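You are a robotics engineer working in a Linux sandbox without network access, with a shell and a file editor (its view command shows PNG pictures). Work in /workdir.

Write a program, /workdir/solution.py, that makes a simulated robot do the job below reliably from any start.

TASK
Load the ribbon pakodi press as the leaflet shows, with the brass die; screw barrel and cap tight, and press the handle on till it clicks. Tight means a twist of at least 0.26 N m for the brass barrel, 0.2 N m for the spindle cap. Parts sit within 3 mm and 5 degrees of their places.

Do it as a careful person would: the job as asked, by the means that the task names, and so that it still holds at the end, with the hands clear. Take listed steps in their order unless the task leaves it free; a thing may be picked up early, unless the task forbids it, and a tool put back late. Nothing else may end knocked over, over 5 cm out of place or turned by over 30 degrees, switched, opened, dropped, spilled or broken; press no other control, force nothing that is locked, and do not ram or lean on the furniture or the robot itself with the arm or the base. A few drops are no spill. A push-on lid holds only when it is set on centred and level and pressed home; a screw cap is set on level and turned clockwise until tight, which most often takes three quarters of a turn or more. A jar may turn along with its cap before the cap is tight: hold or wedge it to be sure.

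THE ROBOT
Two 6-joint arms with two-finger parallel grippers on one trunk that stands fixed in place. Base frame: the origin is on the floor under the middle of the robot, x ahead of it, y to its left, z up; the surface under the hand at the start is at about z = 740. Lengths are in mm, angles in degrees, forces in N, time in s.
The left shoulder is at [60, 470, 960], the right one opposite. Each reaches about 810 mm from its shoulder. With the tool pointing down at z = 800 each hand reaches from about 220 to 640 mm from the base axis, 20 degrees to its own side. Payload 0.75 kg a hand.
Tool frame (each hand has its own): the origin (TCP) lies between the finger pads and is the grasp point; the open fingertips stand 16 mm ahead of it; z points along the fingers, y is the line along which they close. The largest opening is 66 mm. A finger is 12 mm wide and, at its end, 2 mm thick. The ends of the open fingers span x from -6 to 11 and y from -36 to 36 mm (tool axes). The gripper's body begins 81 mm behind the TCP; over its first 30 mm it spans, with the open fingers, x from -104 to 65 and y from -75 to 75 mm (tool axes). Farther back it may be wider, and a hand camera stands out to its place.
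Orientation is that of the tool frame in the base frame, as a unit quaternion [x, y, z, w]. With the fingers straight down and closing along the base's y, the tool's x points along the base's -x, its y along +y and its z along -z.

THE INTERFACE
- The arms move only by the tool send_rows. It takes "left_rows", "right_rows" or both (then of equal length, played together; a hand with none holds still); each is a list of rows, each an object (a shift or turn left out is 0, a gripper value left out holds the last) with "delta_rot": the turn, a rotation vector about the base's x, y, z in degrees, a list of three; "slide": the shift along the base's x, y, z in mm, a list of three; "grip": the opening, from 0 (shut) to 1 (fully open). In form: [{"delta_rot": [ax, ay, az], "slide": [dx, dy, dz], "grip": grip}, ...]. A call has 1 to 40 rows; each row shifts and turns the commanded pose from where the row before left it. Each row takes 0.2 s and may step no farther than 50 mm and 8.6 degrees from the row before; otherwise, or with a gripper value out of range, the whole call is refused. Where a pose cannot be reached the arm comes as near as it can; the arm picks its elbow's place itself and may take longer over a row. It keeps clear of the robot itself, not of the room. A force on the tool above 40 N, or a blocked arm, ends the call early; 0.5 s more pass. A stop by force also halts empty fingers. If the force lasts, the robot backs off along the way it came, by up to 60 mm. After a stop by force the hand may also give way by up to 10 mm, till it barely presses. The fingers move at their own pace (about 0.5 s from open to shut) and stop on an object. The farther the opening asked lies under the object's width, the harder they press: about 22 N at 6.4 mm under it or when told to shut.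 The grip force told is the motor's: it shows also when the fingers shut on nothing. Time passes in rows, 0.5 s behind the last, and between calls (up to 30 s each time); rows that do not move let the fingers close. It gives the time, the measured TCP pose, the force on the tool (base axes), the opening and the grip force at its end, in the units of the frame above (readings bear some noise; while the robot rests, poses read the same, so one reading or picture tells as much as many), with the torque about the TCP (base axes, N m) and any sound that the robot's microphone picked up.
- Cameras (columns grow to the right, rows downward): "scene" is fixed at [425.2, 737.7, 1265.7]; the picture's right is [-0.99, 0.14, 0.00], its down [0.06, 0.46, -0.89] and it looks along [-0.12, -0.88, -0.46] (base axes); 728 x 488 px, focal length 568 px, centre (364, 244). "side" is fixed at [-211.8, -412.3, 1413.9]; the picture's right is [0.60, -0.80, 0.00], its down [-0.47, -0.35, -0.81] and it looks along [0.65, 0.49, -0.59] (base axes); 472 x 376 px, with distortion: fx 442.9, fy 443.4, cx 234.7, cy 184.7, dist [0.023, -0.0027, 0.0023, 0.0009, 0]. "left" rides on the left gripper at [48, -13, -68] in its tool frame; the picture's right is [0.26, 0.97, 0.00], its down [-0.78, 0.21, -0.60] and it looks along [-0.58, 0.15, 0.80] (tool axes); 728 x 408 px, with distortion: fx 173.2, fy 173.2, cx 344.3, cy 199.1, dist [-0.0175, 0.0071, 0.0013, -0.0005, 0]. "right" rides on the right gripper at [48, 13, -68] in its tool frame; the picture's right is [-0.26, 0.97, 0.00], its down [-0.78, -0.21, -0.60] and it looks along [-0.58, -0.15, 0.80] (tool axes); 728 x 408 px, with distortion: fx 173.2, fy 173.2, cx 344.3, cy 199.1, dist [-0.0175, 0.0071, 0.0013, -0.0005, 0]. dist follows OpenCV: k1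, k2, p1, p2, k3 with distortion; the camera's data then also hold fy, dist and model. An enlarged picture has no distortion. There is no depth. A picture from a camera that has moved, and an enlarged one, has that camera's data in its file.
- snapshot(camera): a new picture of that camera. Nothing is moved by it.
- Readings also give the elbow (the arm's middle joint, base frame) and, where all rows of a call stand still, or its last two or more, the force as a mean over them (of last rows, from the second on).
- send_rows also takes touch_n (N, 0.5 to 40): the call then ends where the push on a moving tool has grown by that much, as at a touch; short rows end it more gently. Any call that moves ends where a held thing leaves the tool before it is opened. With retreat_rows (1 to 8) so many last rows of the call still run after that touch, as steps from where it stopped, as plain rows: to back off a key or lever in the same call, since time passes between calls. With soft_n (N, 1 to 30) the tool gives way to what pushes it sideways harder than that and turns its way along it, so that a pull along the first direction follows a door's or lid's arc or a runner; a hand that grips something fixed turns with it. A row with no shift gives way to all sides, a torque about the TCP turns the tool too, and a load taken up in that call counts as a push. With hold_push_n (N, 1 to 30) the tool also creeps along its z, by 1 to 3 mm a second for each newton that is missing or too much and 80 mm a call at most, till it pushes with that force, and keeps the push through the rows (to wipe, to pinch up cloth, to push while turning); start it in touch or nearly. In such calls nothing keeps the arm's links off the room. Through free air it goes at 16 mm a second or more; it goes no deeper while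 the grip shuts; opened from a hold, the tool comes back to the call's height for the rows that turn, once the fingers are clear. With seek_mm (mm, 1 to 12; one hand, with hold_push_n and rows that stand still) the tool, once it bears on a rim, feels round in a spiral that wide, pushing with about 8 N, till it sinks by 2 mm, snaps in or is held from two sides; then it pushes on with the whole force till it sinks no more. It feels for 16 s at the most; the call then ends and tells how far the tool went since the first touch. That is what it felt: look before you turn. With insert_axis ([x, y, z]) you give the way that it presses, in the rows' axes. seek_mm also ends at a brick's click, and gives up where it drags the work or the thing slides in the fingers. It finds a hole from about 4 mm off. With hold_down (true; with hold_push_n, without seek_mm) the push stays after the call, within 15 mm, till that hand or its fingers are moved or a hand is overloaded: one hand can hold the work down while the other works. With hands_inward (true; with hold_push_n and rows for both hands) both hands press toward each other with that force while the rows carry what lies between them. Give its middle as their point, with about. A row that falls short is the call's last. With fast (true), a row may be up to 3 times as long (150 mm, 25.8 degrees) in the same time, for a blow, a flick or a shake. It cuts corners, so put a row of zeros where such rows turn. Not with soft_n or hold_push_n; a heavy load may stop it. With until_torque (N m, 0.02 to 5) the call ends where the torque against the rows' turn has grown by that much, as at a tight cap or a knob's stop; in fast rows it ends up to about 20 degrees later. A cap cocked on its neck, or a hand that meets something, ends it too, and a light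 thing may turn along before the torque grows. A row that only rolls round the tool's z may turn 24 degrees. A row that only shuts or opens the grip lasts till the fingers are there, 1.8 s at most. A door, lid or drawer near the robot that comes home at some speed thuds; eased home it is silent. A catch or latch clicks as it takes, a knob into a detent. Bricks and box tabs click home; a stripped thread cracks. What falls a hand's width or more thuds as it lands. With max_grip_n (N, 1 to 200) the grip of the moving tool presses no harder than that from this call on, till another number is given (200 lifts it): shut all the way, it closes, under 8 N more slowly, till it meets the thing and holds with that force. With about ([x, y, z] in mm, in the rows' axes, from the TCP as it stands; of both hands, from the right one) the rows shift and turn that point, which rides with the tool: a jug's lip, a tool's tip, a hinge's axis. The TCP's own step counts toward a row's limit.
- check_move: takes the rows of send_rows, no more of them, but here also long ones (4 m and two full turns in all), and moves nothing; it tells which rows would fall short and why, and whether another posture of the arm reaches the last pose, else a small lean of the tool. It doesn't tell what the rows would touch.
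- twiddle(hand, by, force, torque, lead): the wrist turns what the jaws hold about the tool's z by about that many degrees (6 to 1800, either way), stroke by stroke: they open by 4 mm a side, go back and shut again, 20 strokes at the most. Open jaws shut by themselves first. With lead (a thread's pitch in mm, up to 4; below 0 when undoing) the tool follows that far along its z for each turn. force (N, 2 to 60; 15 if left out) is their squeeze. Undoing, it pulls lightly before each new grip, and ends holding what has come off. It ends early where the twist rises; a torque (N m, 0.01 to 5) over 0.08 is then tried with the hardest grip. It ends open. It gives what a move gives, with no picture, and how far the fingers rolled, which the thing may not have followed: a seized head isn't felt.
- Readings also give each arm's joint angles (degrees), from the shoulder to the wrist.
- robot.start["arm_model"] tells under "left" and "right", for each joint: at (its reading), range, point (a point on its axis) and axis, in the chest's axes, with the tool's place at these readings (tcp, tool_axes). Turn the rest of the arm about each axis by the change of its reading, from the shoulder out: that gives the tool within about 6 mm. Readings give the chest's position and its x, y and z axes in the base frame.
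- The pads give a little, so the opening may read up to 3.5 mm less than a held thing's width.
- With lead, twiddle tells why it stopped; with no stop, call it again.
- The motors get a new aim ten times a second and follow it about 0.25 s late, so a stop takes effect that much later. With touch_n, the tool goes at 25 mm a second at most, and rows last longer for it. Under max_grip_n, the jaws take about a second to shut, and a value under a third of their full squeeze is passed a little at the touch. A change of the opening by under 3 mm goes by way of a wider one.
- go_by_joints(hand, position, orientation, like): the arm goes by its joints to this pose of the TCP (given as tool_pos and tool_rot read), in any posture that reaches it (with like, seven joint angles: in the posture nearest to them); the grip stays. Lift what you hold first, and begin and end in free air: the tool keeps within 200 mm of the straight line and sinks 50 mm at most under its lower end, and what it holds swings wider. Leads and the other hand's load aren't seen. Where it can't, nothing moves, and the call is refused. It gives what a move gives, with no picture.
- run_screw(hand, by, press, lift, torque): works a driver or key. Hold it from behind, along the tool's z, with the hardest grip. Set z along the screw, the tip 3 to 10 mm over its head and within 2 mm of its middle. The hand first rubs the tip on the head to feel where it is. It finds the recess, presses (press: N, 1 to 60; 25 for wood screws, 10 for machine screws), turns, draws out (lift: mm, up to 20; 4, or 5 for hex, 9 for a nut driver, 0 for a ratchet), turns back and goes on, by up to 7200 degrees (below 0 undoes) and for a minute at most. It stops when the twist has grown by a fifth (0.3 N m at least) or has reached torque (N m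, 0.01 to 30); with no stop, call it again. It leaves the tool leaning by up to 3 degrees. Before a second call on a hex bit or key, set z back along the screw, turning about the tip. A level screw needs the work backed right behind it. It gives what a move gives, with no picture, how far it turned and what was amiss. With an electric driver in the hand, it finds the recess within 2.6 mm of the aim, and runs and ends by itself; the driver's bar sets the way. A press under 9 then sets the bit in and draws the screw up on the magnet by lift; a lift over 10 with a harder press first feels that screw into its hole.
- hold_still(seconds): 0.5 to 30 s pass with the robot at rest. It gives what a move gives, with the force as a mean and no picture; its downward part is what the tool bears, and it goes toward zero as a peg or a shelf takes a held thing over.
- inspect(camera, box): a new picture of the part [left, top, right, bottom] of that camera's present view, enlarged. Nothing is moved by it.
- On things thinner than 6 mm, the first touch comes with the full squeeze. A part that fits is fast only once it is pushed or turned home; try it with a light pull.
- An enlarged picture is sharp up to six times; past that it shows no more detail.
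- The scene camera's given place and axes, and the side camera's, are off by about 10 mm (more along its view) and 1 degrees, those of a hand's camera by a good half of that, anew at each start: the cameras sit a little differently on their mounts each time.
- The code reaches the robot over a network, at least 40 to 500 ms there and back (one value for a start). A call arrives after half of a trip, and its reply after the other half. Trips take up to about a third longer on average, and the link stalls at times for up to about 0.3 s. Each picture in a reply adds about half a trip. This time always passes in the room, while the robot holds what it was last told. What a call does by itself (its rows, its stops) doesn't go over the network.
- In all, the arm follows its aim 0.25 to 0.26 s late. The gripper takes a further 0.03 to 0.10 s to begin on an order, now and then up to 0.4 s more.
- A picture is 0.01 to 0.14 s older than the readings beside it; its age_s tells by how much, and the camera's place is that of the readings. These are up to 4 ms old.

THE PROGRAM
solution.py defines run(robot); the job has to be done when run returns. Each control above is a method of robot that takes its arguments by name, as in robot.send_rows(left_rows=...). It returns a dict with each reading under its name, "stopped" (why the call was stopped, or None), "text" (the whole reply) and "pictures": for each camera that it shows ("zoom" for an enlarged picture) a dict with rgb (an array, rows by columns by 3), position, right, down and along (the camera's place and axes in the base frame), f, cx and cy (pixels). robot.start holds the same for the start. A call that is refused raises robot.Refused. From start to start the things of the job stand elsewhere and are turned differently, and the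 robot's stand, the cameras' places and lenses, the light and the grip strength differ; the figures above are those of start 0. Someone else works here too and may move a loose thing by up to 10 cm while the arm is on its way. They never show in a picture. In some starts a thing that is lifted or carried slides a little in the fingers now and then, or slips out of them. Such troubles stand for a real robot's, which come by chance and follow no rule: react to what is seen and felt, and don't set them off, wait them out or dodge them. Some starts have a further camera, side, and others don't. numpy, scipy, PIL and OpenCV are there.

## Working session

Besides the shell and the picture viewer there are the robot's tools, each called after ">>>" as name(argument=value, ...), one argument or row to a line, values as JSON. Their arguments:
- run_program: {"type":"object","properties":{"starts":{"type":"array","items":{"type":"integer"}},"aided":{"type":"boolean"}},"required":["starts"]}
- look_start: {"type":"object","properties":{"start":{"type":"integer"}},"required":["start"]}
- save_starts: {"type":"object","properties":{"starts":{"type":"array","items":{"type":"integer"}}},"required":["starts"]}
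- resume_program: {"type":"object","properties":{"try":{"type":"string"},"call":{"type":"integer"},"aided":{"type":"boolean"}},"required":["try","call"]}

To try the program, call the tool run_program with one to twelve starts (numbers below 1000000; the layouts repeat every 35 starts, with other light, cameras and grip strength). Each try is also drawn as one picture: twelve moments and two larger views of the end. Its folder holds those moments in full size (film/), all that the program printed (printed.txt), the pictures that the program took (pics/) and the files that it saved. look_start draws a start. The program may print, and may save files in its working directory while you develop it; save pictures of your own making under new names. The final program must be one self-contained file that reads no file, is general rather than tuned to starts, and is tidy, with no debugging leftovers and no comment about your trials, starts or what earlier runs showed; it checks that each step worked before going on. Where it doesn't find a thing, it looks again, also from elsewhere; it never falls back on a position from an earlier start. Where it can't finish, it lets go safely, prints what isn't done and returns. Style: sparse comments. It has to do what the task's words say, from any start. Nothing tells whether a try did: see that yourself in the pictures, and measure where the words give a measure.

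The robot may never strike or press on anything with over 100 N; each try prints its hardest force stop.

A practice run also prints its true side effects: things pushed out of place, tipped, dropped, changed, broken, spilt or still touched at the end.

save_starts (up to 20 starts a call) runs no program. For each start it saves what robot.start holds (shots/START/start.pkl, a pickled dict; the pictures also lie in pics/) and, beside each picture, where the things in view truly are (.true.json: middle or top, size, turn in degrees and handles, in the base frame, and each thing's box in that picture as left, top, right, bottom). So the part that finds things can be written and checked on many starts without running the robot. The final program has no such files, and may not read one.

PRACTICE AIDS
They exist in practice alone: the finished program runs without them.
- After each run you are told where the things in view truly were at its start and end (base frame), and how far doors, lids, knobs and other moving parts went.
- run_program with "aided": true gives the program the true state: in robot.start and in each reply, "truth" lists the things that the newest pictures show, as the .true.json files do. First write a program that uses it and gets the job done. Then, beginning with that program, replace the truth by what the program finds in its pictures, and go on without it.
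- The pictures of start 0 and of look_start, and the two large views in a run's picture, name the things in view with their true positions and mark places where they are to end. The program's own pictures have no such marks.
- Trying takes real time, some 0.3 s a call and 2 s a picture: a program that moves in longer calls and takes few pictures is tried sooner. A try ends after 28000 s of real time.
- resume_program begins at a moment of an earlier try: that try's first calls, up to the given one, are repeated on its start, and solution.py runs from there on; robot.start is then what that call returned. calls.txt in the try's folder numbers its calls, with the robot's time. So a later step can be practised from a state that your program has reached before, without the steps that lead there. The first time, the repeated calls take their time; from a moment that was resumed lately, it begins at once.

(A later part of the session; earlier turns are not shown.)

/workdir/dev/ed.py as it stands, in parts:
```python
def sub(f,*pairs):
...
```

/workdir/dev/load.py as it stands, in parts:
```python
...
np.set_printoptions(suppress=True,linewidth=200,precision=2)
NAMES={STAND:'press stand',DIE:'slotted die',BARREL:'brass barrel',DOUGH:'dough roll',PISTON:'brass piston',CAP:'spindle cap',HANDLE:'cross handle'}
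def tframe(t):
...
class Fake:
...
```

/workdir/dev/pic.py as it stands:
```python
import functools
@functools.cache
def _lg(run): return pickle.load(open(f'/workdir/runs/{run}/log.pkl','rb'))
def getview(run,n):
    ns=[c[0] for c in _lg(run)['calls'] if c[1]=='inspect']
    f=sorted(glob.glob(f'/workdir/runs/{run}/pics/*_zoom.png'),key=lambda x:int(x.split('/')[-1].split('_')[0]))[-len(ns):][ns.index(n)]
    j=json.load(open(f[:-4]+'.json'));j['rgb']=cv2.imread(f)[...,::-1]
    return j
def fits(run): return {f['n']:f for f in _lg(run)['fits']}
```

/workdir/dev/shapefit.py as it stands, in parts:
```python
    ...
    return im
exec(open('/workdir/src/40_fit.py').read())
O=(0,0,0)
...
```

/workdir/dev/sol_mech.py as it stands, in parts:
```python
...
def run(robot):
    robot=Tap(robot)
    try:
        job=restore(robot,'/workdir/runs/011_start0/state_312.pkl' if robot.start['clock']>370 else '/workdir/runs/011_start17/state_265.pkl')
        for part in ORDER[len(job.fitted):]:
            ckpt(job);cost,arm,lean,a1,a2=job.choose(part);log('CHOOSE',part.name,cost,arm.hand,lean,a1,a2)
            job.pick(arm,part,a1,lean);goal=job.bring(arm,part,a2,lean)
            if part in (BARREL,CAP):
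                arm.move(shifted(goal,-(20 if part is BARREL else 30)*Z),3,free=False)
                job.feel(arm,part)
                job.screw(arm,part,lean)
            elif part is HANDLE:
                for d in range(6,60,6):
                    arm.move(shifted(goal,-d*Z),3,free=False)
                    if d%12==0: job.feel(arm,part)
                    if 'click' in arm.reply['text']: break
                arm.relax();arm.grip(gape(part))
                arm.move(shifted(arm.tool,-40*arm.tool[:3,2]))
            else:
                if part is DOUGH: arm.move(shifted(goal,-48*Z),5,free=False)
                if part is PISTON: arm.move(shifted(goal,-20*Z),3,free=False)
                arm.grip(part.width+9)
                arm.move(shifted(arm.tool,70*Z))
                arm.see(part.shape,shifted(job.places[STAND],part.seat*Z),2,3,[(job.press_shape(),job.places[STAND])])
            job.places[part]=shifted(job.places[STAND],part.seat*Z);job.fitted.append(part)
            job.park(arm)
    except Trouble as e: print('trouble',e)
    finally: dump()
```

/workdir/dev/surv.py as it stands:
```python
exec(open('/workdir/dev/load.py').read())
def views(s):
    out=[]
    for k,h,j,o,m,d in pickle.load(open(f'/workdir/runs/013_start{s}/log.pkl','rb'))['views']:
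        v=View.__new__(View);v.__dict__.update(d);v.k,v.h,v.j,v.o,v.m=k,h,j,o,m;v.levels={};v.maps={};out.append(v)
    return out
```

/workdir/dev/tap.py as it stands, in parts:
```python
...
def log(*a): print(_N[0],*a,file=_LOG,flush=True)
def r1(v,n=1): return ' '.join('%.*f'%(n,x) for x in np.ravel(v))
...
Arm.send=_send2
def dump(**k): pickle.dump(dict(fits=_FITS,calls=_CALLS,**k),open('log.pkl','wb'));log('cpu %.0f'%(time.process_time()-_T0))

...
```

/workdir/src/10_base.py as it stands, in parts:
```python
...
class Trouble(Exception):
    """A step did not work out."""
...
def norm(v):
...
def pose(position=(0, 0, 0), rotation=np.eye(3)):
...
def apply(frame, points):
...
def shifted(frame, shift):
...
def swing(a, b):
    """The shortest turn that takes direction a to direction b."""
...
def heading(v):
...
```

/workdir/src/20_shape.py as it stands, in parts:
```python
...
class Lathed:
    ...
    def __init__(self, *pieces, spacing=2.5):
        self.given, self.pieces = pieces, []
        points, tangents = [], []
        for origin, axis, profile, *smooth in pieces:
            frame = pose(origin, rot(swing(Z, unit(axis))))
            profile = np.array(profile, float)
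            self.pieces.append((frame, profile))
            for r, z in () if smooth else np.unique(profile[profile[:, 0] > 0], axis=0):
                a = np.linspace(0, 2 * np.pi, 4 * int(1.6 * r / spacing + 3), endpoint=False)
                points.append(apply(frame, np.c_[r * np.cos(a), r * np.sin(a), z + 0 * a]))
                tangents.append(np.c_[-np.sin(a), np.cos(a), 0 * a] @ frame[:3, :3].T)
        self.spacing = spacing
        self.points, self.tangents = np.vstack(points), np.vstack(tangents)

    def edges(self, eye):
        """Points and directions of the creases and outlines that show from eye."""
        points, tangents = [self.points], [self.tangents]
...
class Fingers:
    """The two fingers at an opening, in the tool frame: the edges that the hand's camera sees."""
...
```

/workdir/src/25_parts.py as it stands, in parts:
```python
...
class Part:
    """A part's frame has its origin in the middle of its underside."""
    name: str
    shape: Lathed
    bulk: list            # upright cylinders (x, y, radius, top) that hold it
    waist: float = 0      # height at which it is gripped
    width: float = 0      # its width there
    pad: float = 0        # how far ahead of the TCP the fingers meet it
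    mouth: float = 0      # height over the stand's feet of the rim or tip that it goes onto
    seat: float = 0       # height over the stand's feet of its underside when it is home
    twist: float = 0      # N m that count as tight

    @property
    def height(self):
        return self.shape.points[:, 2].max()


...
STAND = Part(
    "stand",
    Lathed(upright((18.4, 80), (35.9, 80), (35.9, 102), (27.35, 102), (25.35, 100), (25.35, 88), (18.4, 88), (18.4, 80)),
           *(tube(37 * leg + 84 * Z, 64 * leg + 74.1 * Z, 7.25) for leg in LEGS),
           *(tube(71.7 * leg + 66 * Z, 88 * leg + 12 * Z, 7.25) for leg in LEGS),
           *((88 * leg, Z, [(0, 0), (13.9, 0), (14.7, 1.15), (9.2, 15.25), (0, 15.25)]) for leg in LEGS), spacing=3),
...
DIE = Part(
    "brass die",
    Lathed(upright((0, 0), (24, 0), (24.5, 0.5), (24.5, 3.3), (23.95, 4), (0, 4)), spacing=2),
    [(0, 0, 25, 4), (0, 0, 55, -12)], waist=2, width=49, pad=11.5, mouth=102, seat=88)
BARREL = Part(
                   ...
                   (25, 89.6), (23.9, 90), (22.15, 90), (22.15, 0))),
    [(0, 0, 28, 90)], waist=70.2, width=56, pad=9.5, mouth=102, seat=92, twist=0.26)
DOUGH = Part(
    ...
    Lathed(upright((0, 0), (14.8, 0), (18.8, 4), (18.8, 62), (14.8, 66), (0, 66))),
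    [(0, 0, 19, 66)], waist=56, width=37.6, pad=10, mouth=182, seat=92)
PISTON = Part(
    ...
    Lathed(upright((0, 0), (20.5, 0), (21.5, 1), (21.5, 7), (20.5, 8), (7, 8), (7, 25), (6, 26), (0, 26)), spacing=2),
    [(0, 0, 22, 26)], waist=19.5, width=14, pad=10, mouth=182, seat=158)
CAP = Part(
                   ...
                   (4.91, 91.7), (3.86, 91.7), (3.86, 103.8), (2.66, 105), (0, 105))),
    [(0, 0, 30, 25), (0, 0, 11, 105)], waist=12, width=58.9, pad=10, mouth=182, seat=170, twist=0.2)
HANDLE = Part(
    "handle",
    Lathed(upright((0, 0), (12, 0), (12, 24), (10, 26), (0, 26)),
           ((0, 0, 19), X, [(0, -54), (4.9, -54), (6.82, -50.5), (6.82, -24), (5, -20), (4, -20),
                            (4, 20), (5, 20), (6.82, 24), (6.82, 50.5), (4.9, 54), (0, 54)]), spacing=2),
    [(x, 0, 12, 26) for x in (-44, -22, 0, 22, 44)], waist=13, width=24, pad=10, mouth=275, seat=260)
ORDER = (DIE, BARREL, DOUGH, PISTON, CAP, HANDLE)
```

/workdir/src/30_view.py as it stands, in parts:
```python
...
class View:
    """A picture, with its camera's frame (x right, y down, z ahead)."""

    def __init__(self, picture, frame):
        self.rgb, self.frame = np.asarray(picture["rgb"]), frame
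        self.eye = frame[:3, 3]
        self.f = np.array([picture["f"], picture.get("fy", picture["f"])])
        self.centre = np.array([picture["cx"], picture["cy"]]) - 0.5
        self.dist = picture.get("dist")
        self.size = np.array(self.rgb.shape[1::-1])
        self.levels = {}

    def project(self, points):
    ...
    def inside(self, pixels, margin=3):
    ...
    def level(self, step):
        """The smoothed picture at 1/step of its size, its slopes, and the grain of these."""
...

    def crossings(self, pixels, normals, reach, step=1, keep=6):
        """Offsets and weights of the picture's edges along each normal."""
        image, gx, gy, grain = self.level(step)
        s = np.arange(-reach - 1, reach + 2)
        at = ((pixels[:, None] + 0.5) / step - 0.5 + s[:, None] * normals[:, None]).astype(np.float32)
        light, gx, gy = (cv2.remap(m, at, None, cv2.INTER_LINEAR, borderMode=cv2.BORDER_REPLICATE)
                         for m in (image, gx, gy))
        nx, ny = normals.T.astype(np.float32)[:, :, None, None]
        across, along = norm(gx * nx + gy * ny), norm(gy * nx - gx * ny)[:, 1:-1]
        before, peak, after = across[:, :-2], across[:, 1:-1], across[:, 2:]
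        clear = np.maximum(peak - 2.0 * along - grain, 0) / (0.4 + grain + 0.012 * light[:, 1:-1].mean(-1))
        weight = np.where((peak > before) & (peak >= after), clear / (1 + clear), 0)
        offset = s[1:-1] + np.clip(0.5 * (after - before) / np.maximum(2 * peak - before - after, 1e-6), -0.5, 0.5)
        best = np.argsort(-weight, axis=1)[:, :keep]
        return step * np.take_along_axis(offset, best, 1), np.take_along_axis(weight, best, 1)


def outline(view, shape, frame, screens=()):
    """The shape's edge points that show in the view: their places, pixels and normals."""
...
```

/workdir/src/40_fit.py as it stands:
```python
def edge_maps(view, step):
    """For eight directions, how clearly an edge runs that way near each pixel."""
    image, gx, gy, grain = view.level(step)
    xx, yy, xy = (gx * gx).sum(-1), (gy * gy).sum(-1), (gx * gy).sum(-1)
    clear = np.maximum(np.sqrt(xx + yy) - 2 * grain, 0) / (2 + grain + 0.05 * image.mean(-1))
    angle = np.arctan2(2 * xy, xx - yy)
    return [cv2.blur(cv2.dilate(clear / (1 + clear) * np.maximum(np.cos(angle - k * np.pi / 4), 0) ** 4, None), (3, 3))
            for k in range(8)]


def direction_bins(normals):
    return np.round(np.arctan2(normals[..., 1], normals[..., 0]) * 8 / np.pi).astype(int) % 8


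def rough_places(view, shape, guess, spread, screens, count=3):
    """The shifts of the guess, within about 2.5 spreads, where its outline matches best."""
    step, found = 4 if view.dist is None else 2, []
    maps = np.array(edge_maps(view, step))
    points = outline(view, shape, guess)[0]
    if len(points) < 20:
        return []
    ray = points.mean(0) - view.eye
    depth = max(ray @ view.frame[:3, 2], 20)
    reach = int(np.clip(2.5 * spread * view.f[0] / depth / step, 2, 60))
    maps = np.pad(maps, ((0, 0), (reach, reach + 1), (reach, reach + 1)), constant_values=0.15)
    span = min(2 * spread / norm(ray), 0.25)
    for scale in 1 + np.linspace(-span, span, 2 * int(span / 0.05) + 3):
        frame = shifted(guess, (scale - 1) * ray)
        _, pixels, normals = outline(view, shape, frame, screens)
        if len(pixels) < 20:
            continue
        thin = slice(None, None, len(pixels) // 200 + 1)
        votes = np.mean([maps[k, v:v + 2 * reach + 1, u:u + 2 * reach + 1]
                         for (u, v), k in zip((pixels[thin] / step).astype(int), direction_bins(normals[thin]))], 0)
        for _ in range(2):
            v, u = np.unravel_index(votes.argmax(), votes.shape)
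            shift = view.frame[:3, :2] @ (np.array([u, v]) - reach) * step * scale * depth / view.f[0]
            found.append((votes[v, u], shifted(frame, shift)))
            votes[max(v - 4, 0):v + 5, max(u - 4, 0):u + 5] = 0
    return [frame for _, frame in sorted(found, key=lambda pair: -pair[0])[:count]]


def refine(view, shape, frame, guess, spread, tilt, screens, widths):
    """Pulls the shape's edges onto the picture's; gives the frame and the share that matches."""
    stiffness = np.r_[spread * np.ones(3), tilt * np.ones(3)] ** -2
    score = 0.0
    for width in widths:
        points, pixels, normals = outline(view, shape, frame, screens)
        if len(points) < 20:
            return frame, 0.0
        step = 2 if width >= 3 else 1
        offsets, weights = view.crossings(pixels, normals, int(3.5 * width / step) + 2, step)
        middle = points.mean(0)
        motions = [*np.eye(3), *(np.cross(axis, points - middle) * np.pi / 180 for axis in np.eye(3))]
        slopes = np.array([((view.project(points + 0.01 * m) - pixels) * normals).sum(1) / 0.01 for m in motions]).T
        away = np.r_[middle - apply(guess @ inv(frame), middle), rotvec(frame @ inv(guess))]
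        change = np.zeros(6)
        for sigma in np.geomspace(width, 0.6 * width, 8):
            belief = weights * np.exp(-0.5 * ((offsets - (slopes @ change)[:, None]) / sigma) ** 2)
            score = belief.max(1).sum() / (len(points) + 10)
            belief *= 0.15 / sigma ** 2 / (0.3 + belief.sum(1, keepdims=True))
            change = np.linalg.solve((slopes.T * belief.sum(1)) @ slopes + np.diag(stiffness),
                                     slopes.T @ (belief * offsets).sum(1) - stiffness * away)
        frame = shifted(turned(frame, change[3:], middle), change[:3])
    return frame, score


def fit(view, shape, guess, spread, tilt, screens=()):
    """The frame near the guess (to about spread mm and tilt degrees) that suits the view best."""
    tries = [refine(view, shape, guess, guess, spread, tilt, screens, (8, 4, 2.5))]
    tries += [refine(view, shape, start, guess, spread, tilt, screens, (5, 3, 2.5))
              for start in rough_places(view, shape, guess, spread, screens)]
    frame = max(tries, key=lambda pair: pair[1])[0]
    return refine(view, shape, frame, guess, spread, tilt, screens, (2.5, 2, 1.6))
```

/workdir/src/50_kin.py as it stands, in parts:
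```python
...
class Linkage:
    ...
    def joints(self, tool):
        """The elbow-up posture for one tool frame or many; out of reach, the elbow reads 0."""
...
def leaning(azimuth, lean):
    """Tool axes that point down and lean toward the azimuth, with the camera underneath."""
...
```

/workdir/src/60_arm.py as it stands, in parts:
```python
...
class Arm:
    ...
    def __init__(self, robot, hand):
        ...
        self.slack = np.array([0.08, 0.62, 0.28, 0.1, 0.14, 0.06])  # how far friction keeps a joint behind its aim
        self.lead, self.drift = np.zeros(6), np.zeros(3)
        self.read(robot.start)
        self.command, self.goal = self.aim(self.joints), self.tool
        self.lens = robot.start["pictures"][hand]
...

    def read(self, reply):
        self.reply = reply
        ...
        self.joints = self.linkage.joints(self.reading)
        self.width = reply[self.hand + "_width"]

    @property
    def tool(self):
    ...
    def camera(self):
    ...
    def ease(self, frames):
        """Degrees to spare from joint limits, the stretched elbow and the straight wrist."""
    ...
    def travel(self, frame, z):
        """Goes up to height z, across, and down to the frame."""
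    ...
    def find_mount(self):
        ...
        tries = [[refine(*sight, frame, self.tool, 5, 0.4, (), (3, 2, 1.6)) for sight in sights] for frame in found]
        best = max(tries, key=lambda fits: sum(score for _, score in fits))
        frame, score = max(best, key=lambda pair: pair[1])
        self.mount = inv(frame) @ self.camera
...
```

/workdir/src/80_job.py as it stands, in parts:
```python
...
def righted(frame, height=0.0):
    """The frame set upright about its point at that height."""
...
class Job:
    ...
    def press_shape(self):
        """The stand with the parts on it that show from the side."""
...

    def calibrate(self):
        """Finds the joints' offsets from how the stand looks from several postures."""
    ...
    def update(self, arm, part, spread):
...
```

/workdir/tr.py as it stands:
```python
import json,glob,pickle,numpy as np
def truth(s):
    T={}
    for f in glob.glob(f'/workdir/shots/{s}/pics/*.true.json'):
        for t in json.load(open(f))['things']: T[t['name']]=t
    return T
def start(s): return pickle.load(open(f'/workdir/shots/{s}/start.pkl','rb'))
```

View /tmp/m.png

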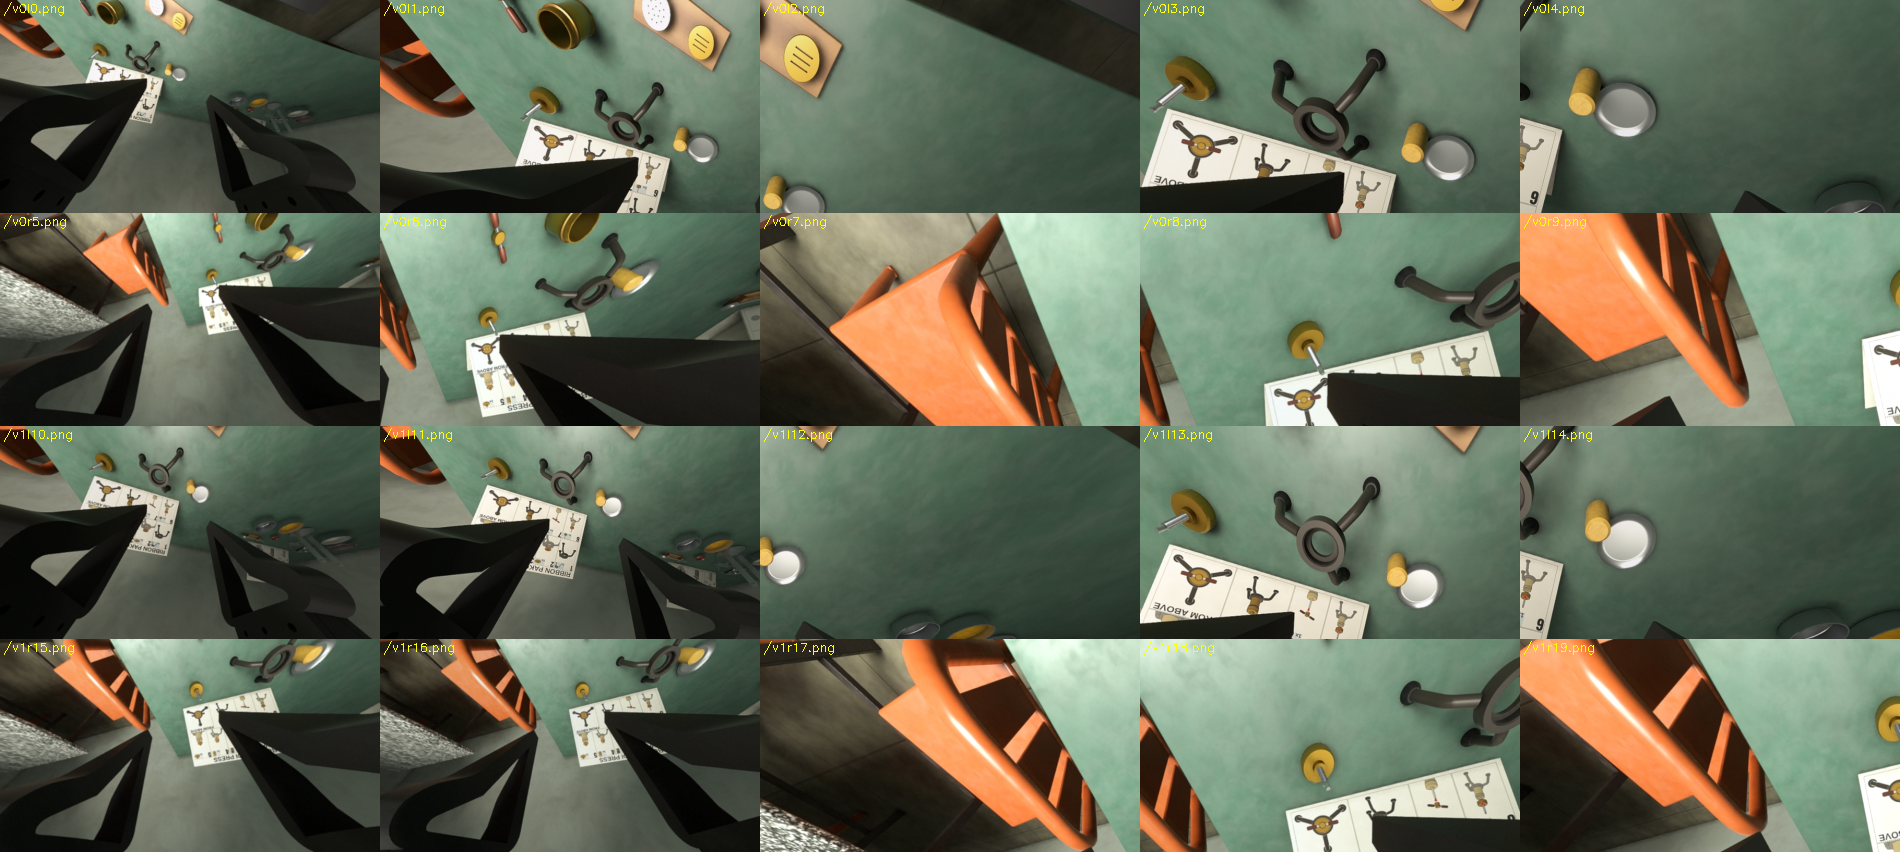

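```bash
cd /workdir && cat > /tmp/a.py <<'E'
exec(open('/workdir/dev/surv.py').read())
CELLS = np.stack(np.meshgrid(np.arange(150, 800, 5.0), np.arange(-650, 650, 5.0), TABLE, indexing="ij"), -1)[:, :, 0]
rows=[]
for s in (2,3,4,6,9,16,22,28):
    row=[]
    for v in views(s):
        if v.dist is None or v.k: continue
        px=v.project(CELLS)
        ray=(CELLS-v.eye)@(v.frame@inv(v.m))[:3,:3]
        seen=v.inside(px)&(ray[...,0]>-0.42*ray[...,2])
        c=cv2.remap(v.level(1)[0],px.astype('float32'),None,cv2.INTER_LINEAR)+4
        r,g,b=np.moveaxis(np.log(c),-1,0)
        u=g-r;ref=np.percentile(u[seen],75);sel=seen&(u>ref*.8);refb=np.median((g-b)[sel])
        print(s,v.h,'%.2f %.2f'%(ref,refb),np.median(c[sel],0))
        bare=seen&(u>.4*ref)&(g-b<refb+.25)
        cl=cv2.morphologyEx(bare.astype('uint8'),cv2.MORPH_CLOSE,cv2.getStructuringElement(cv2.MORPH_ELLIPSE,(25,25)))>0
        things=cl&~bare&seen
        row+=[np.clip(c*seen[...,None],0,255),np.dstack([things*255,bare*120,seen*90])]
    rows.append(np.hstack(row))
cv2.imwrite('/tmp/m.png',cv2.resize(np.vstack(rows)[...,::-1].astype('uint8'),None,fx=1.3,fy=1.3))
E
python3 /tmp/a.py
```

```text
2 left 0.18 0.19 [104.04 128.68 106.95]
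2 right 0.20 0.14 [129.42 154.66 137.91]
3 left 0.24 0.18 [130.68 165.71 138.4 ]
3 right 0.14 0.20 [166.42 193.09 159.21]
4 left 0.20 0.26 [115.47 144.16 110.54]
4 right 0.16 0.23 [135.41 162.15 128.58]
6 left 0.18 0.25 [ 91.69 110.46  85.78]
6 right 0.22 0.14 [127.71 155.34 136.01]
9 left 0.22 0.18 [108.1  131.59 109.65]
9 right 0.24 0.18 [120.11 154.42 128.14]
16 left 0.23 0.17 [117.64 149.22 125.68]
16 right 0.17 0.17 [152.61 187.83 159.07]
22 left 0.25 0.14 [ 91.37 119.4  103.64]
22 right 0.21 0.08 [140.76 178.69 163.82]
28 left 0.27 0.10 [138.25 183.23 165.93]
28 right 0.21 0.11 [160.86 199.97 179.71]
```

View /tmp/m.png

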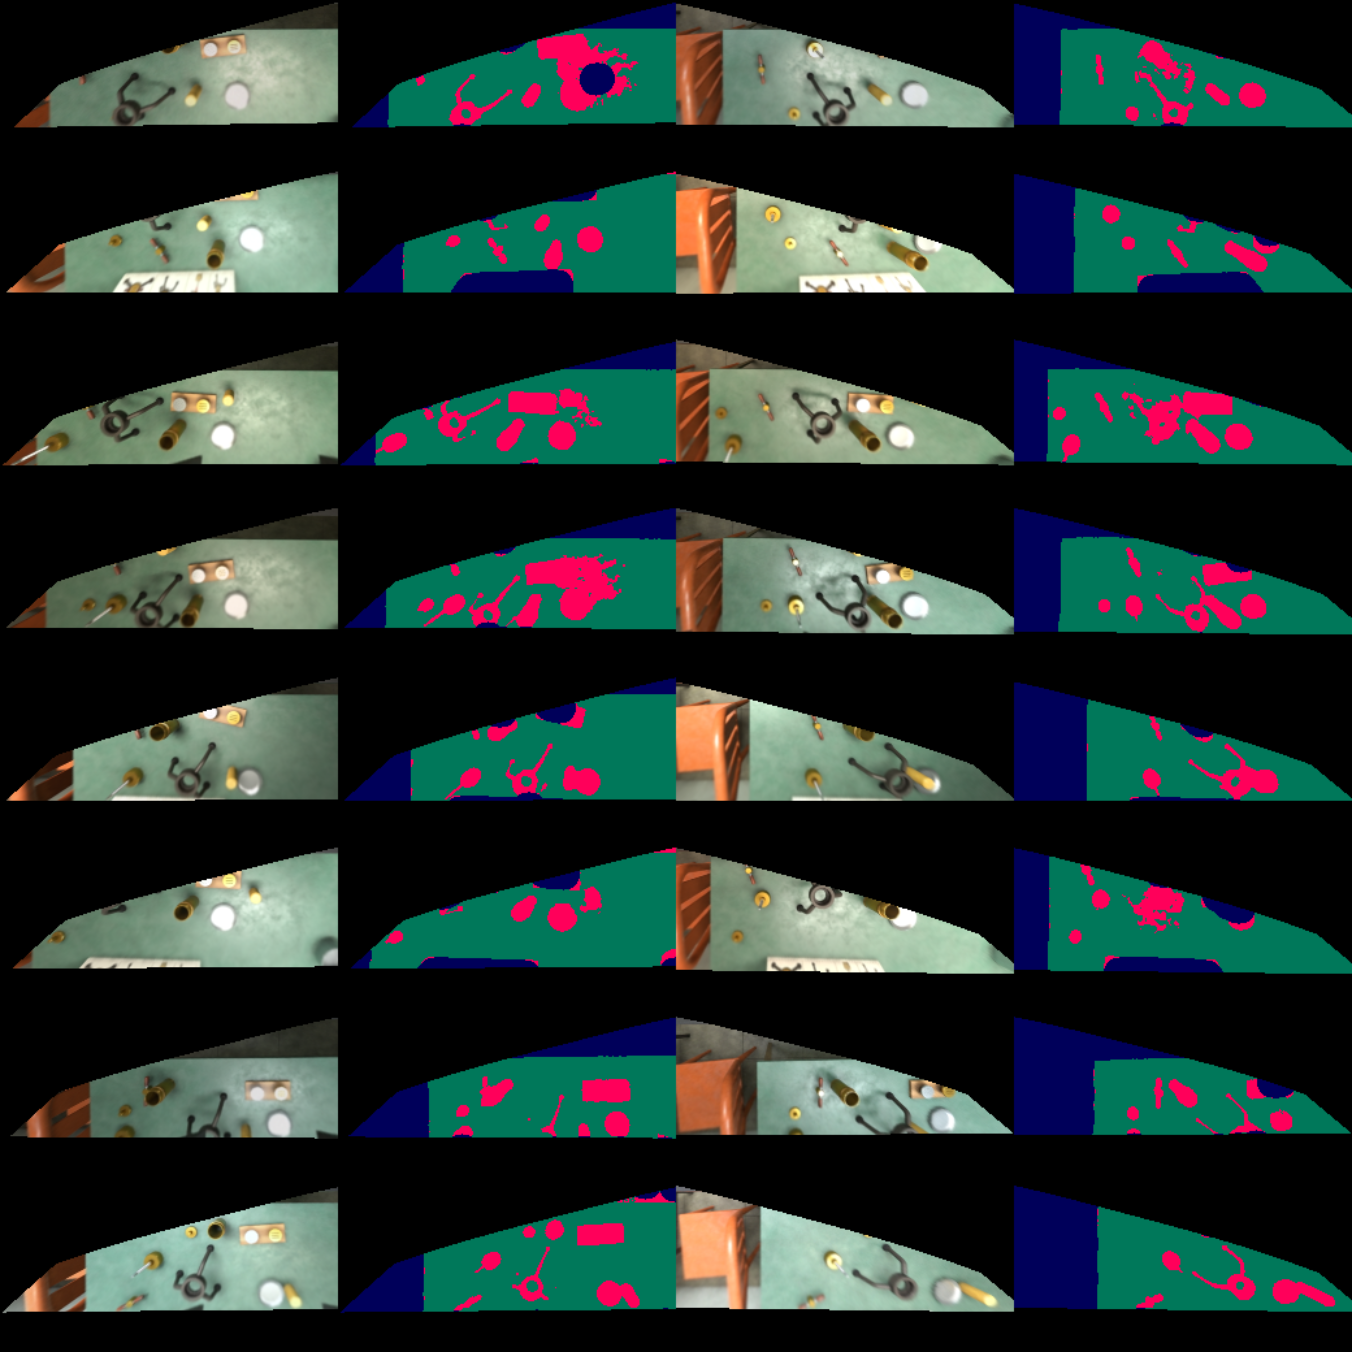

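```bash
cd /workdir && python3 - <<'E'
import pickle
c=pickle.load(open('runs/012_start0/log.pkl','rb'))['calls']
r=[x for x in c if x[0]==711][0][3];print({k:v for k,v in r.items() if not k.startswith(('left','right','text','truth'))})
E
cat > /tmp/a.py <<'E'
exec(open('/workdir/dev/load.py').read())
a=Arm(Fake(0),'left');b=Arm(Fake(0),'right')
CELLS = np.stack(np.meshgrid(np.arange(130, 800, 5.0), np.arange(-650, 650, 5.0), TABLE, indexing="ij"), -1)[:, :, 0]
ims=[]
for x,y,z,az,lean in [(260,250,1160,-15,17),(270,240,1130,-15,0),(390,230,1130,-10,25),(380,430,1100,0,10),(450,140,1080,-15,5)]:
    im=[]
    for arm in (a,b):
        F=pose((x,y*arm.side,z),leaning(az*arm.side,lean));v=View(arm.lens,F@arm.mount)
        ray=(CELLS-v.eye)@F[:3,:3]
        im.append(v.inside(v.project(CELLS))&(ray[...,0]>-0.42*ray[...,2]))
    print(b.linkage.joints(F),b.ease(F))
    im=np.dstack([im[0]*150,im[1]*150,0*im[0]]).astype('uint8')
    for s in range(35):
        for n in NAMES.values():
            p=tframe(truth(s)[n])[:3,3];im[int((p[0]-130)/5),int((p[1]+650)/5)]=255
    ims.append(im)
ims.append(0*im)
cv2.imwrite('/tmp/m.png',cv2.resize(np.vstack([np.hstack(ims[:3]),np.hstack(ims[3:])]),None,fx=1.5,fy=1.5))
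E
python3 /tmp/a.py
```

```text
{'stopped': None, 'clock': 850.6, 'chest position': [-0.4, 0.0, 960.0], 'chest axes': [[1.0, 0.0, 0.0003], [0.0, 1.0, 0.0002], [-0.0003, -0.0002, 1.0]], 'heard': 'snap'}
[ 54.95  -6.9   79.96 -10.84  93.69  37.99] 21.312579467676102
[ 47.58   3.47  74.11  -0.   102.42  32.58] 12.582862180431789
[ 42.37   7.15  73.72 -13.38  77.96  32.72] 37.041364727754015
[ 7.96 -1.9  85.96 -1.38 86.04  7.93] 28.95933862091553
[ 41.08  43.84  27.    -2.27 104.65  25.42] 10.34634727810817
```

View /tmp/m.png

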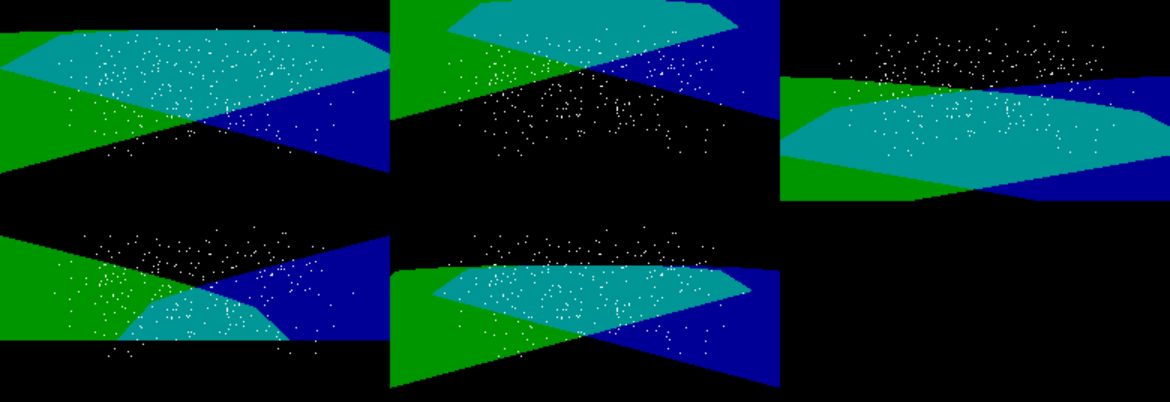

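```bash
cd /workdir && python3 - <<'E'
exec(open('dev/ed.py').read())
s=open('src/40_fit.py').read()
a=s.index('def edge_maps');b=s.index('def refine')
s=s[:a]+'''def direction_bins(normals):
    return np.round(np.arctan2(normals[..., 1], normals[..., 0]) * 8 / np.pi).astype(int) % 8


def rough_places(view, shape, guess, reach, screens, scale=1.0):
    """The two shifts of the guess across the view, within reach, where its outline matches best,
    each as (votes, frame). The guess is first moved to scale times its distance."""
    ray = apply(guess, shape.middle) - view.eye
    frame = shifted(guess, (scale - 1) * ray)
    points, pixels, normals = outline(view, shape, frame, screens)
    if len(points) < 20:
        return []
    grain = max((points.mean(0) - view.eye) @ view.frame[:3, 2], 20) / view.f[0]
    step = 4 if grain < 0.35 else 2
    reach = int(np.clip(reach / grain / step, 2, View.BORDER - 1))
    maps, size = view.edge_maps(step), 2 * reach + 1
    thin = slice(None, None, len(pixels) // 200 + 1)
    corners = (pixels[thin] / step).astype(int) + View.BORDER - reach
    votes = np.mean([maps[k, v:v + size, u:u + size] for (u, v), k in zip(corners, direction_bins(normals[thin]))], 0)
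    found = []
    for _ in range(2):
        v, u = np.unravel_index(votes.argmax(), votes.shape)
        found.append((votes[v, u], shifted(frame, view.frame[:3, :2] @ (np.array([u, v]) - reach) * step * grain)))
        votes[max(v - 4, 0):v + 5, max(u - 4, 0):u + 5] = 0
    return found


def best(pairs, count):
    return [frame for _, frame in sorted(pairs, key=lambda pair: -pair[0])[:count]]


'''+s[b:]
open('src/40_fit.py','w').write(s)
sub('src/40_fit.py','''    tries = [refine(view, shape, guess, guess, spread, tilt, screens, (8, 4, 2.5))]
    tries += [refine(view, shape, start, guess, spread, tilt, screens, (5, 3, 2.5))
              for start in rough_places(view, shape, guess, spread, screens)]
''','''    span = min(2 * spread / norm(apply(guess, shape.middle) - view.eye), 0.25)
    starts = [place for scale in 1 + np.linspace(-span, span, 2 * int(span / 0.05) + 3)
              for place in rough_places(view, shape, guess, 2.5 * spread, screens, scale)]
    tries = [refine(view, shape, guess, guess, spread, tilt, screens, (8, 4, 2.5))]
    tries += [refine(view, shape, start, guess, spread, tilt, screens, (5, 3, 2.5)) for start in best(starts, 3)]
''')
sub('src/20_shape.py','''np.vstack(points), np.vstack(tangents)

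    def edges''','''np.vstack(points), np.vstack(tangents)
        self.middle = self.points[:, 2].mean() * Z

    def edges''')
sub('src/30_view.py','''    def __init__(self, picture, frame):''','''    BORDER = 64

    def __init__(self, picture, frame):''','self.levels = {}','self.levels, self.maps = {}, {}',
'''    def crossings(''','''    def edge_maps(self, step):
        """For eight directions, how clearly an edge runs that way near each pixel."""
        if step not in self.maps:
            image, gx, gy, grain = self.level(step)
            xx, yy, xy = (gx * gx).sum(-1), (gy * gy).sum(-1), (gx * gy).sum(-1)
            clear = np.maximum(np.sqrt(xx + yy) - 2 * grain, 0) / (2 + grain + 0.05 * image.mean(-1))
            angle = np.arctan2(2 * xy, xx - yy)
            maps = [clear / (1 + clear) * np.maximum(np.cos(angle - k * np.pi / 4), 0) ** 4 for k in range(8)]
            self.maps[step] = np.array([np.pad(cv2.blur(cv2.dilate(m, None), (3, 3)), self.BORDER, constant_values=0.15)
                                        for m in maps])
        return self.maps[step]

    def tints(self, points):
        """By how much green exceeds red, and blue, at the points (as logarithms)."""
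        u, v = np.moveaxis(np.clip(self.project(points), 0, self.size - 1).round().astype(int), -1, 0)
        red, green, blue = np.moveaxis(np.log(4 + self.level(1)[0][v, u]), -1, 0)
        return green - red, green - blue

    def crossings(''')
sub('src/40_fit.py','grain = max((points','pixel = max((points','if grain < 0.35','if pixel < 0.35','reach / grain / step','reach / pixel / step','step * grain','step * pixel')
sub('src/60_arm.py','''        best = max(tries, key=lambda fits: sum(score for _, score in fits))
        frame, score = max(best, key=lambda pair: pair[1])''','''        frame, score = max(max(tries, key=lambda fits: sum(score for _, score in fits)), key=lambda pair: pair[1])''',
'''        self.width = reply[self.hand + "_width"]
''','''        self.width = reply[self.hand + "_width"]
        self.heard += str(reply.get("heard") or "")
''','''np.zeros(6), np.zeros(3)
''','''np.zeros(6), np.zeros(3)
        self.heard = ""
''')
sub('src/25_parts.py','''    twist: float''','''    dip: float = 0        # how far below the mouth it is let go
    twist: float''','mouth=102, seat=88)','mouth=102, seat=88, dip=-6.5)','seat=92, twist','seat=92, dip=4, twist','mouth=182, seat=92)','mouth=182, seat=92, dip=42)','seat=158)','seat=158, dip=15)','seat=170,','seat=170, dip=6,','seat=260)','seat=260, dip=11)')
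E
cat > src/65_find.py <<'E'
# ---------------------------------------------------------------- finding things

CELL = 5.0
CELLS = np.stack(np.meshgrid(np.arange(130, 800, CELL), np.arange(-650, 650, CELL), TABLE, indexing="ij"), -1)[:, :, 0]
LOOKOUTS = (((260, 250, 1160), -15, 12), ((370, 230, 1140), -10, 24), ((270, 240, 1130), -15, 0),
            ((380, 430, 1100), 0, 10), ((450, 140, 1080), -15, 5), ((290, 130, 1090), -15, 10))
DIE_REST = 26.0


def disc(radius):
    return cv2.getStructuringElement(cv2.MORPH_ELLIPSE, (2 * int(radius / CELL) + 1,) * 2)


def read_table(arm):
    """The cells where the hand's camera sees bare table, and spots where it sees something on it."""
    view, axes = arm.view(), arm.tool[:3, :3]
    rays = (CELLS - view.eye) @ axes
    seen = view.inside(view.project(CELLS)) & (rays[..., 0] > -0.45 * rays[..., 2])
    green, yellow = view.tints(CELLS)
    table = seen & (green > np.percentile(green[seen], 65))
    bare = seen & (green > 0.3 * np.median(green[table])) & (yellow < np.median(yellow[table]) + 0.25)
    taken = cv2.morphologyEx(np.uint8(bare), cv2.MORPH_CLOSE, disc(60)) * (seen & ~bare)
    density, spots = cv2.GaussianBlur(np.float32(taken), (0, 0), 10 / CELL), []
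    while density.max() > 0.3:
        spots.append(CELLS.reshape(-1, 3)[density.argmax()])
        density[norm(CELLS - spots[-1]) < 42] = 0
    return bare, spots


def along_ray(eye, point, z):
    return eye + (point - eye) * (z - eye[2]) / (point[2] - eye[2])


def rests(part):
    """The ways in which the part may rest, as frames over the table's origin."""
    yaws = {STAND: range(0, 120, 10), HANDLE: range(0, 180, 9)}.get(part, [0])
    return [pose((TABLE + z) * Z, rot(yaw * Z)) for yaw in yaws for z in ((0, DIE_REST) if part is DIE else (0,))]


def is_brass(view, frame):
    """Whether the die at the frame is yellow."""
    angles = np.radians(np.arange(0, 360, 15))
    face = np.array([(r * np.cos(a), r * np.sin(a), 4) for r in (8, 14, 20) for a in angles])
    return np.median(view.tints(apply(frame, face))[1]) > 0.25


def identify(view, part, shape, spots, screens, doubt):
    """The best match of the part at each spot, as (score, frame); heights are known to about doubt mm."""
    ways, found = rests(part), []
    for spot in spots:
        starts = []
        for rest in ways:
            middle = apply(rest, shape.middle)
            guess = shifted(rest, along_ray(view.eye, spot, middle[2]) - middle)
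            starts += [(votes, shifted(rest, along_ray(view.eye, apply(frame, shape.middle), middle[2]) - middle))
                       for votes, frame in rough_places(view, shape, guess, 40, screens) if votes > 0.25]
        for start in best(starts, 2):
            frame, score = refine(view, shape, start, start, (15, 15, doubt), (doubt / 4, doubt / 4, 10), screens,
                                  (5, 3, 2, 1.3))
            shown = len(outline(view, shape, frame, screens)[0]) / len(shape.edges(apply(inv(frame), view.eye))[0])
            if part is not DIE or is_brass(view, frame):
                found.append((score * shown, frame))
    return found


def scan(arm, spots, shapes, doubt):
    """Looks closely at the spots for the parts; gives (score, part, frame) for each match."""
    cube = 80 * np.vstack([np.eye(3), -np.eye(3)])
    sightings = []
    while spots:
        middles = np.array([along_ray(arm.camera[:3, 3], spot, TABLE + 40) for spot in spots])
        view = arm.view(middles[0] + cube * (1.7 if STAND in shapes else 1))
        shown = np.arange(len(spots)) == 0
        if view:
            shown |= view.inside(view.project(middles[:, None] + cube * (1.2 if STAND in shapes else 0.7))).all(1)
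            screens = [(Fingers(arm.width), arm.tool)]
            sightings += [(score, part, frame) for part, shape in shapes.items()
                          for score, frame in identify(view, part, shape, np.array(spots)[shown], screens, doubt)]
        spots = [spot for spot, done in zip(spots, shown) if not done]
    return sightings


def assign(sightings, least):
    """Each part's best sighting, with no two parts in one place."""
    found = {}
    for score, part, frame in sorted(sightings, key=lambda sighting: -sighting[0]):
        if score > least and part not in found and all(norm((frame - other)[:2, 3]) > 30 for other in found.values()):
            found[part] = frame
    return found


E
python3 - <<'E'
exec(open('/workdir/dev/ed.py').read())
sub('src/80_job.py','''    def calibrate(self):''','''    def survey(self, parts, doubt=2.0, lookouts=1):
        """Looks over the table from so many lookouts, and from more till the parts are found."""
        sightings, bare = [], np.zeros(CELLS.shape[:2], bool)
        for count, (position, azimuth, lean) in enumerate(LOOKOUTS, 1):
            for arm in self.arms:
                arm.travel(pose(np.multiply(position, (1, arm.side, 1)), leaning(azimuth * arm.side, lean)), TABLE + 340)
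            for arm in self.arms:
                cells, spots = read_table(arm)
                bare |= cells
                sure = assign(sightings, 0.45)
                shapes = {part: self.press_shape() if part is STAND else part.shape for part in parts if part not in sure}
                if shapes:
                    sightings += scan(arm, [spot for spot in spots if spot[1] * arm.side > -200], shapes, doubt)
            found = assign(sightings, 0.45 if count == 1 else 0.36 if count < len(LOOKOUTS) else 0.3)
            if len(found) == len(parts) and count >= lookouts:
                break
        self.places.update({part: righted(frame, part.waist) for part, frame in found.items()})
        if lookouts > 1:
            self.bare = bare
        for part in parts:
            if part not in found:
                raise Trouble(f"the {part.name} was not found")

    def calibrate(self):''')
E
cat >> dev/tap.py <<'E'
_SURV=[]
_identify=identify
def identify(view,part,shape,spots,screens,doubt):
    r=_identify(view,part,shape,spots,screens,doubt)
    if not _SURV or _SURV[-1]['n']!=view.n: _SURV.append(dict(n=view.n,cam=view.frame,spots=spots,width=screens[0][0].width,tool=screens[0][1],doubt=doubt,res={}))
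    _SURV[-1]['res'][part.name]=r
    for sc,F in r:
        if sc>.28: log('seen',part.name,'%.2f'%sc,r1(F[:3,3]),'tilt',r1(swing(Z,F[:3,2])[:2]),'yaw',r1(heading(F[:3,0])))
    return r
E
sed -i 's/def dump(\*\*k): pickle.dump(dict(fits=_FITS,/def dump(**k): pickle.dump(dict(surv=_SURV,fits=_FITS,/' dev/tap.py
cat > /tmp/a.py <<'E'
exec(open('/workdir/dev/surv.py').read())
import time
for s in (2,9,22):
    T=truth(s);P={p:tframe(T[n]) for p,n in NAMES.items()}
    for v in views(s):
        if v.dist is not None or v.f[0]<500: continue
        spots=[along_ray(v.eye,F[:3,3]+(10,-12,p.height/2),TABLE) for p,F in P.items() if v.inside(v.project(F[:3,3]),20)]
        if not spots: continue
        t=time.time();o=[]
        for p in P:
            r=identify(v,p,p.shape,spots,[(Fingers(66),v.frame@inv(v.m))],2)
            good=[sc for sc,F in r if norm((F-P[p])[:3,3])<22];bad=[sc for sc,F in r if norm((F-P[p])[:3,3])>=22]
            o.append('%s %s/%.2f'%(p.name[-6:],'%.2f'%max(good) if good else '  - ',max(bad+[0])))
        print(s,v.k,v.h[0],int(v.f[0]),len(spots),' | '.join(o),'%.1fs'%(time.time()-t))
E
python3 /tmp/a.py
```

```text
2 0 l 535 4 stand 0.62/0.08 | ss die 0.33/0.33 | barrel   - /0.15 | h roll 0.64/0.16 | piston   - /0.38 | le cap   - /0.14 | handle   - /0.15 1.0s
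2 0 r 552 4 stand 0.75/0.00 | ss die   - /0.36 | barrel   - /0.16 | h roll 0.73/0.28 | piston 0.66/0.29 | le cap   - /0.13 | handle 0.47/0.14 0.9s
2 0 r 664 2 stand   - /0.00 | ss die   - /0.37 | barrel   - /0.00 | h roll   - /0.26 | piston 0.63/0.10 | le cap   - /0.10 | handle 0.43/0.13 0.4s
9 0 l 561 3 stand 0.74/0.00 | ss die   - /0.24 | barrel   - /0.16 | h roll 0.67/0.22 | piston   - /0.38 | le cap 0.49/0.14 | handle   - /0.14 0.8s
9 0 l 673 1 stand   - /0.00 | ss die   - /0.22 | barrel   - /0.00 | h roll 0.69/0.00 | piston   - /0.35 | le cap   - /0.00 | handle   - /0.12 0.2s
9 0 r 543 2 stand 0.46/0.00 | ss die   - /0.22 | barrel   - /0.13 | h roll   - /0.24 | piston   - /0.20 | le cap 0.54/0.00 | handle   - /0.18 0.7s
9 1 l 505 1 stand   - /0.00 | ss die   - /0.18 | barrel   - /0.00 | h roll 0.64/0.00 | piston   - /0.31 | le cap   - /0.11 | handle   - /0.12 0.2s
22 0 l 566 6 stand 0.59/0.04 | ss die   - /0.42 | barrel 0.60/0.14 | h roll 0.76/0.31 | piston 0.60/0.38 | le cap 0.37/0.22 | handle 0.28/0.15 1.5s
22 0 l 676 3 stand 0.44/0.10 | ss die   - /0.24 | barrel   - /0.14 | h roll 0.74/0.15 | piston   - /0.36 | le cap   - /0.12 | handle   - /0.12 0.8s
22 0 r 570 5 stand   - /0.32 | ss die   - /0.50 | barrel 0.62/0.25 | h roll   - /0.28 | piston 0.65/0.23 | le cap 0.40/0.19 | handle 0.56/0.15 1.3s
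22 0 r 691 2 stand   - /0.06 | ss die   - /0.40 | barrel   - /0.23 | h roll   - /0.25 | piston 0.61/0.21 | le cap 0.45/0.11 | handle   - /0.13 0.6s
22 1 r 509 2 stand   - /0.00 | ss die   - /0.35 | barrel   - /0.21 | h roll   - /0.21 | piston 0.61/0.19 | le cap 0.48/0.00 | handle   - /0.15 0.5s
```

```bash
cd /workdir && cat > /tmp/a.py <<'E'
exec(open('/workdir/dev/surv.py').read());exec(open('/workdir/dev/pic.py').read())
g=np.stack(np.meshgrid(np.arange(-30,30,.4),np.arange(-30,30,.4),4),-1)[:,:,0]
def ortho(v,F): return cv2.remap(np.ascontiguousarray(v.rgb),v.project(apply(F,g)).astype('float32'),None,cv2.INTER_LINEAR)[...,::-1].copy()
ims=[]
for R in ('011_start0','011_start17'):
    for f in [f for f in fits(R).values() if f['name']=='brass die'][:3]:
        ims.append(ortho(View(getview(R,f['n']),f['cam']),f['F']))
for s in (2,3,4,6,9,16,22,28):
    T=truth(s);n=0
    for v in views(s):
        if v.dist is not None or v.f[0]<330: continue
        for name in ('slotted die','sev die'):
            F=tframe(T[name])
            if not v.inside(v.project(F[:3,3]),45) or n>5: continue
            G,sc=fit(v,DIE.shape,F,8,.5);G,sc=refine(v,DIE.shape,G,G,(15,15,2),.5,(),(2,1.3));n+=1
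            im=ortho(v,G);cv2.putText(im,'%d %.2f %d'%(s,sc,is_brass(v,G)),(0,14),0,.5,(255,0,0),1);ims.append(im)
ims+=[0*ims[0]]*(-len(ims)%10)
cv2.imwrite('/tmp/m.png',np.vstack([np.hstack(ims[i:i+10]) for i in range(0,len(ims),10)]))
E
python3 /tmp/a.py
```

```text
(no output)
```

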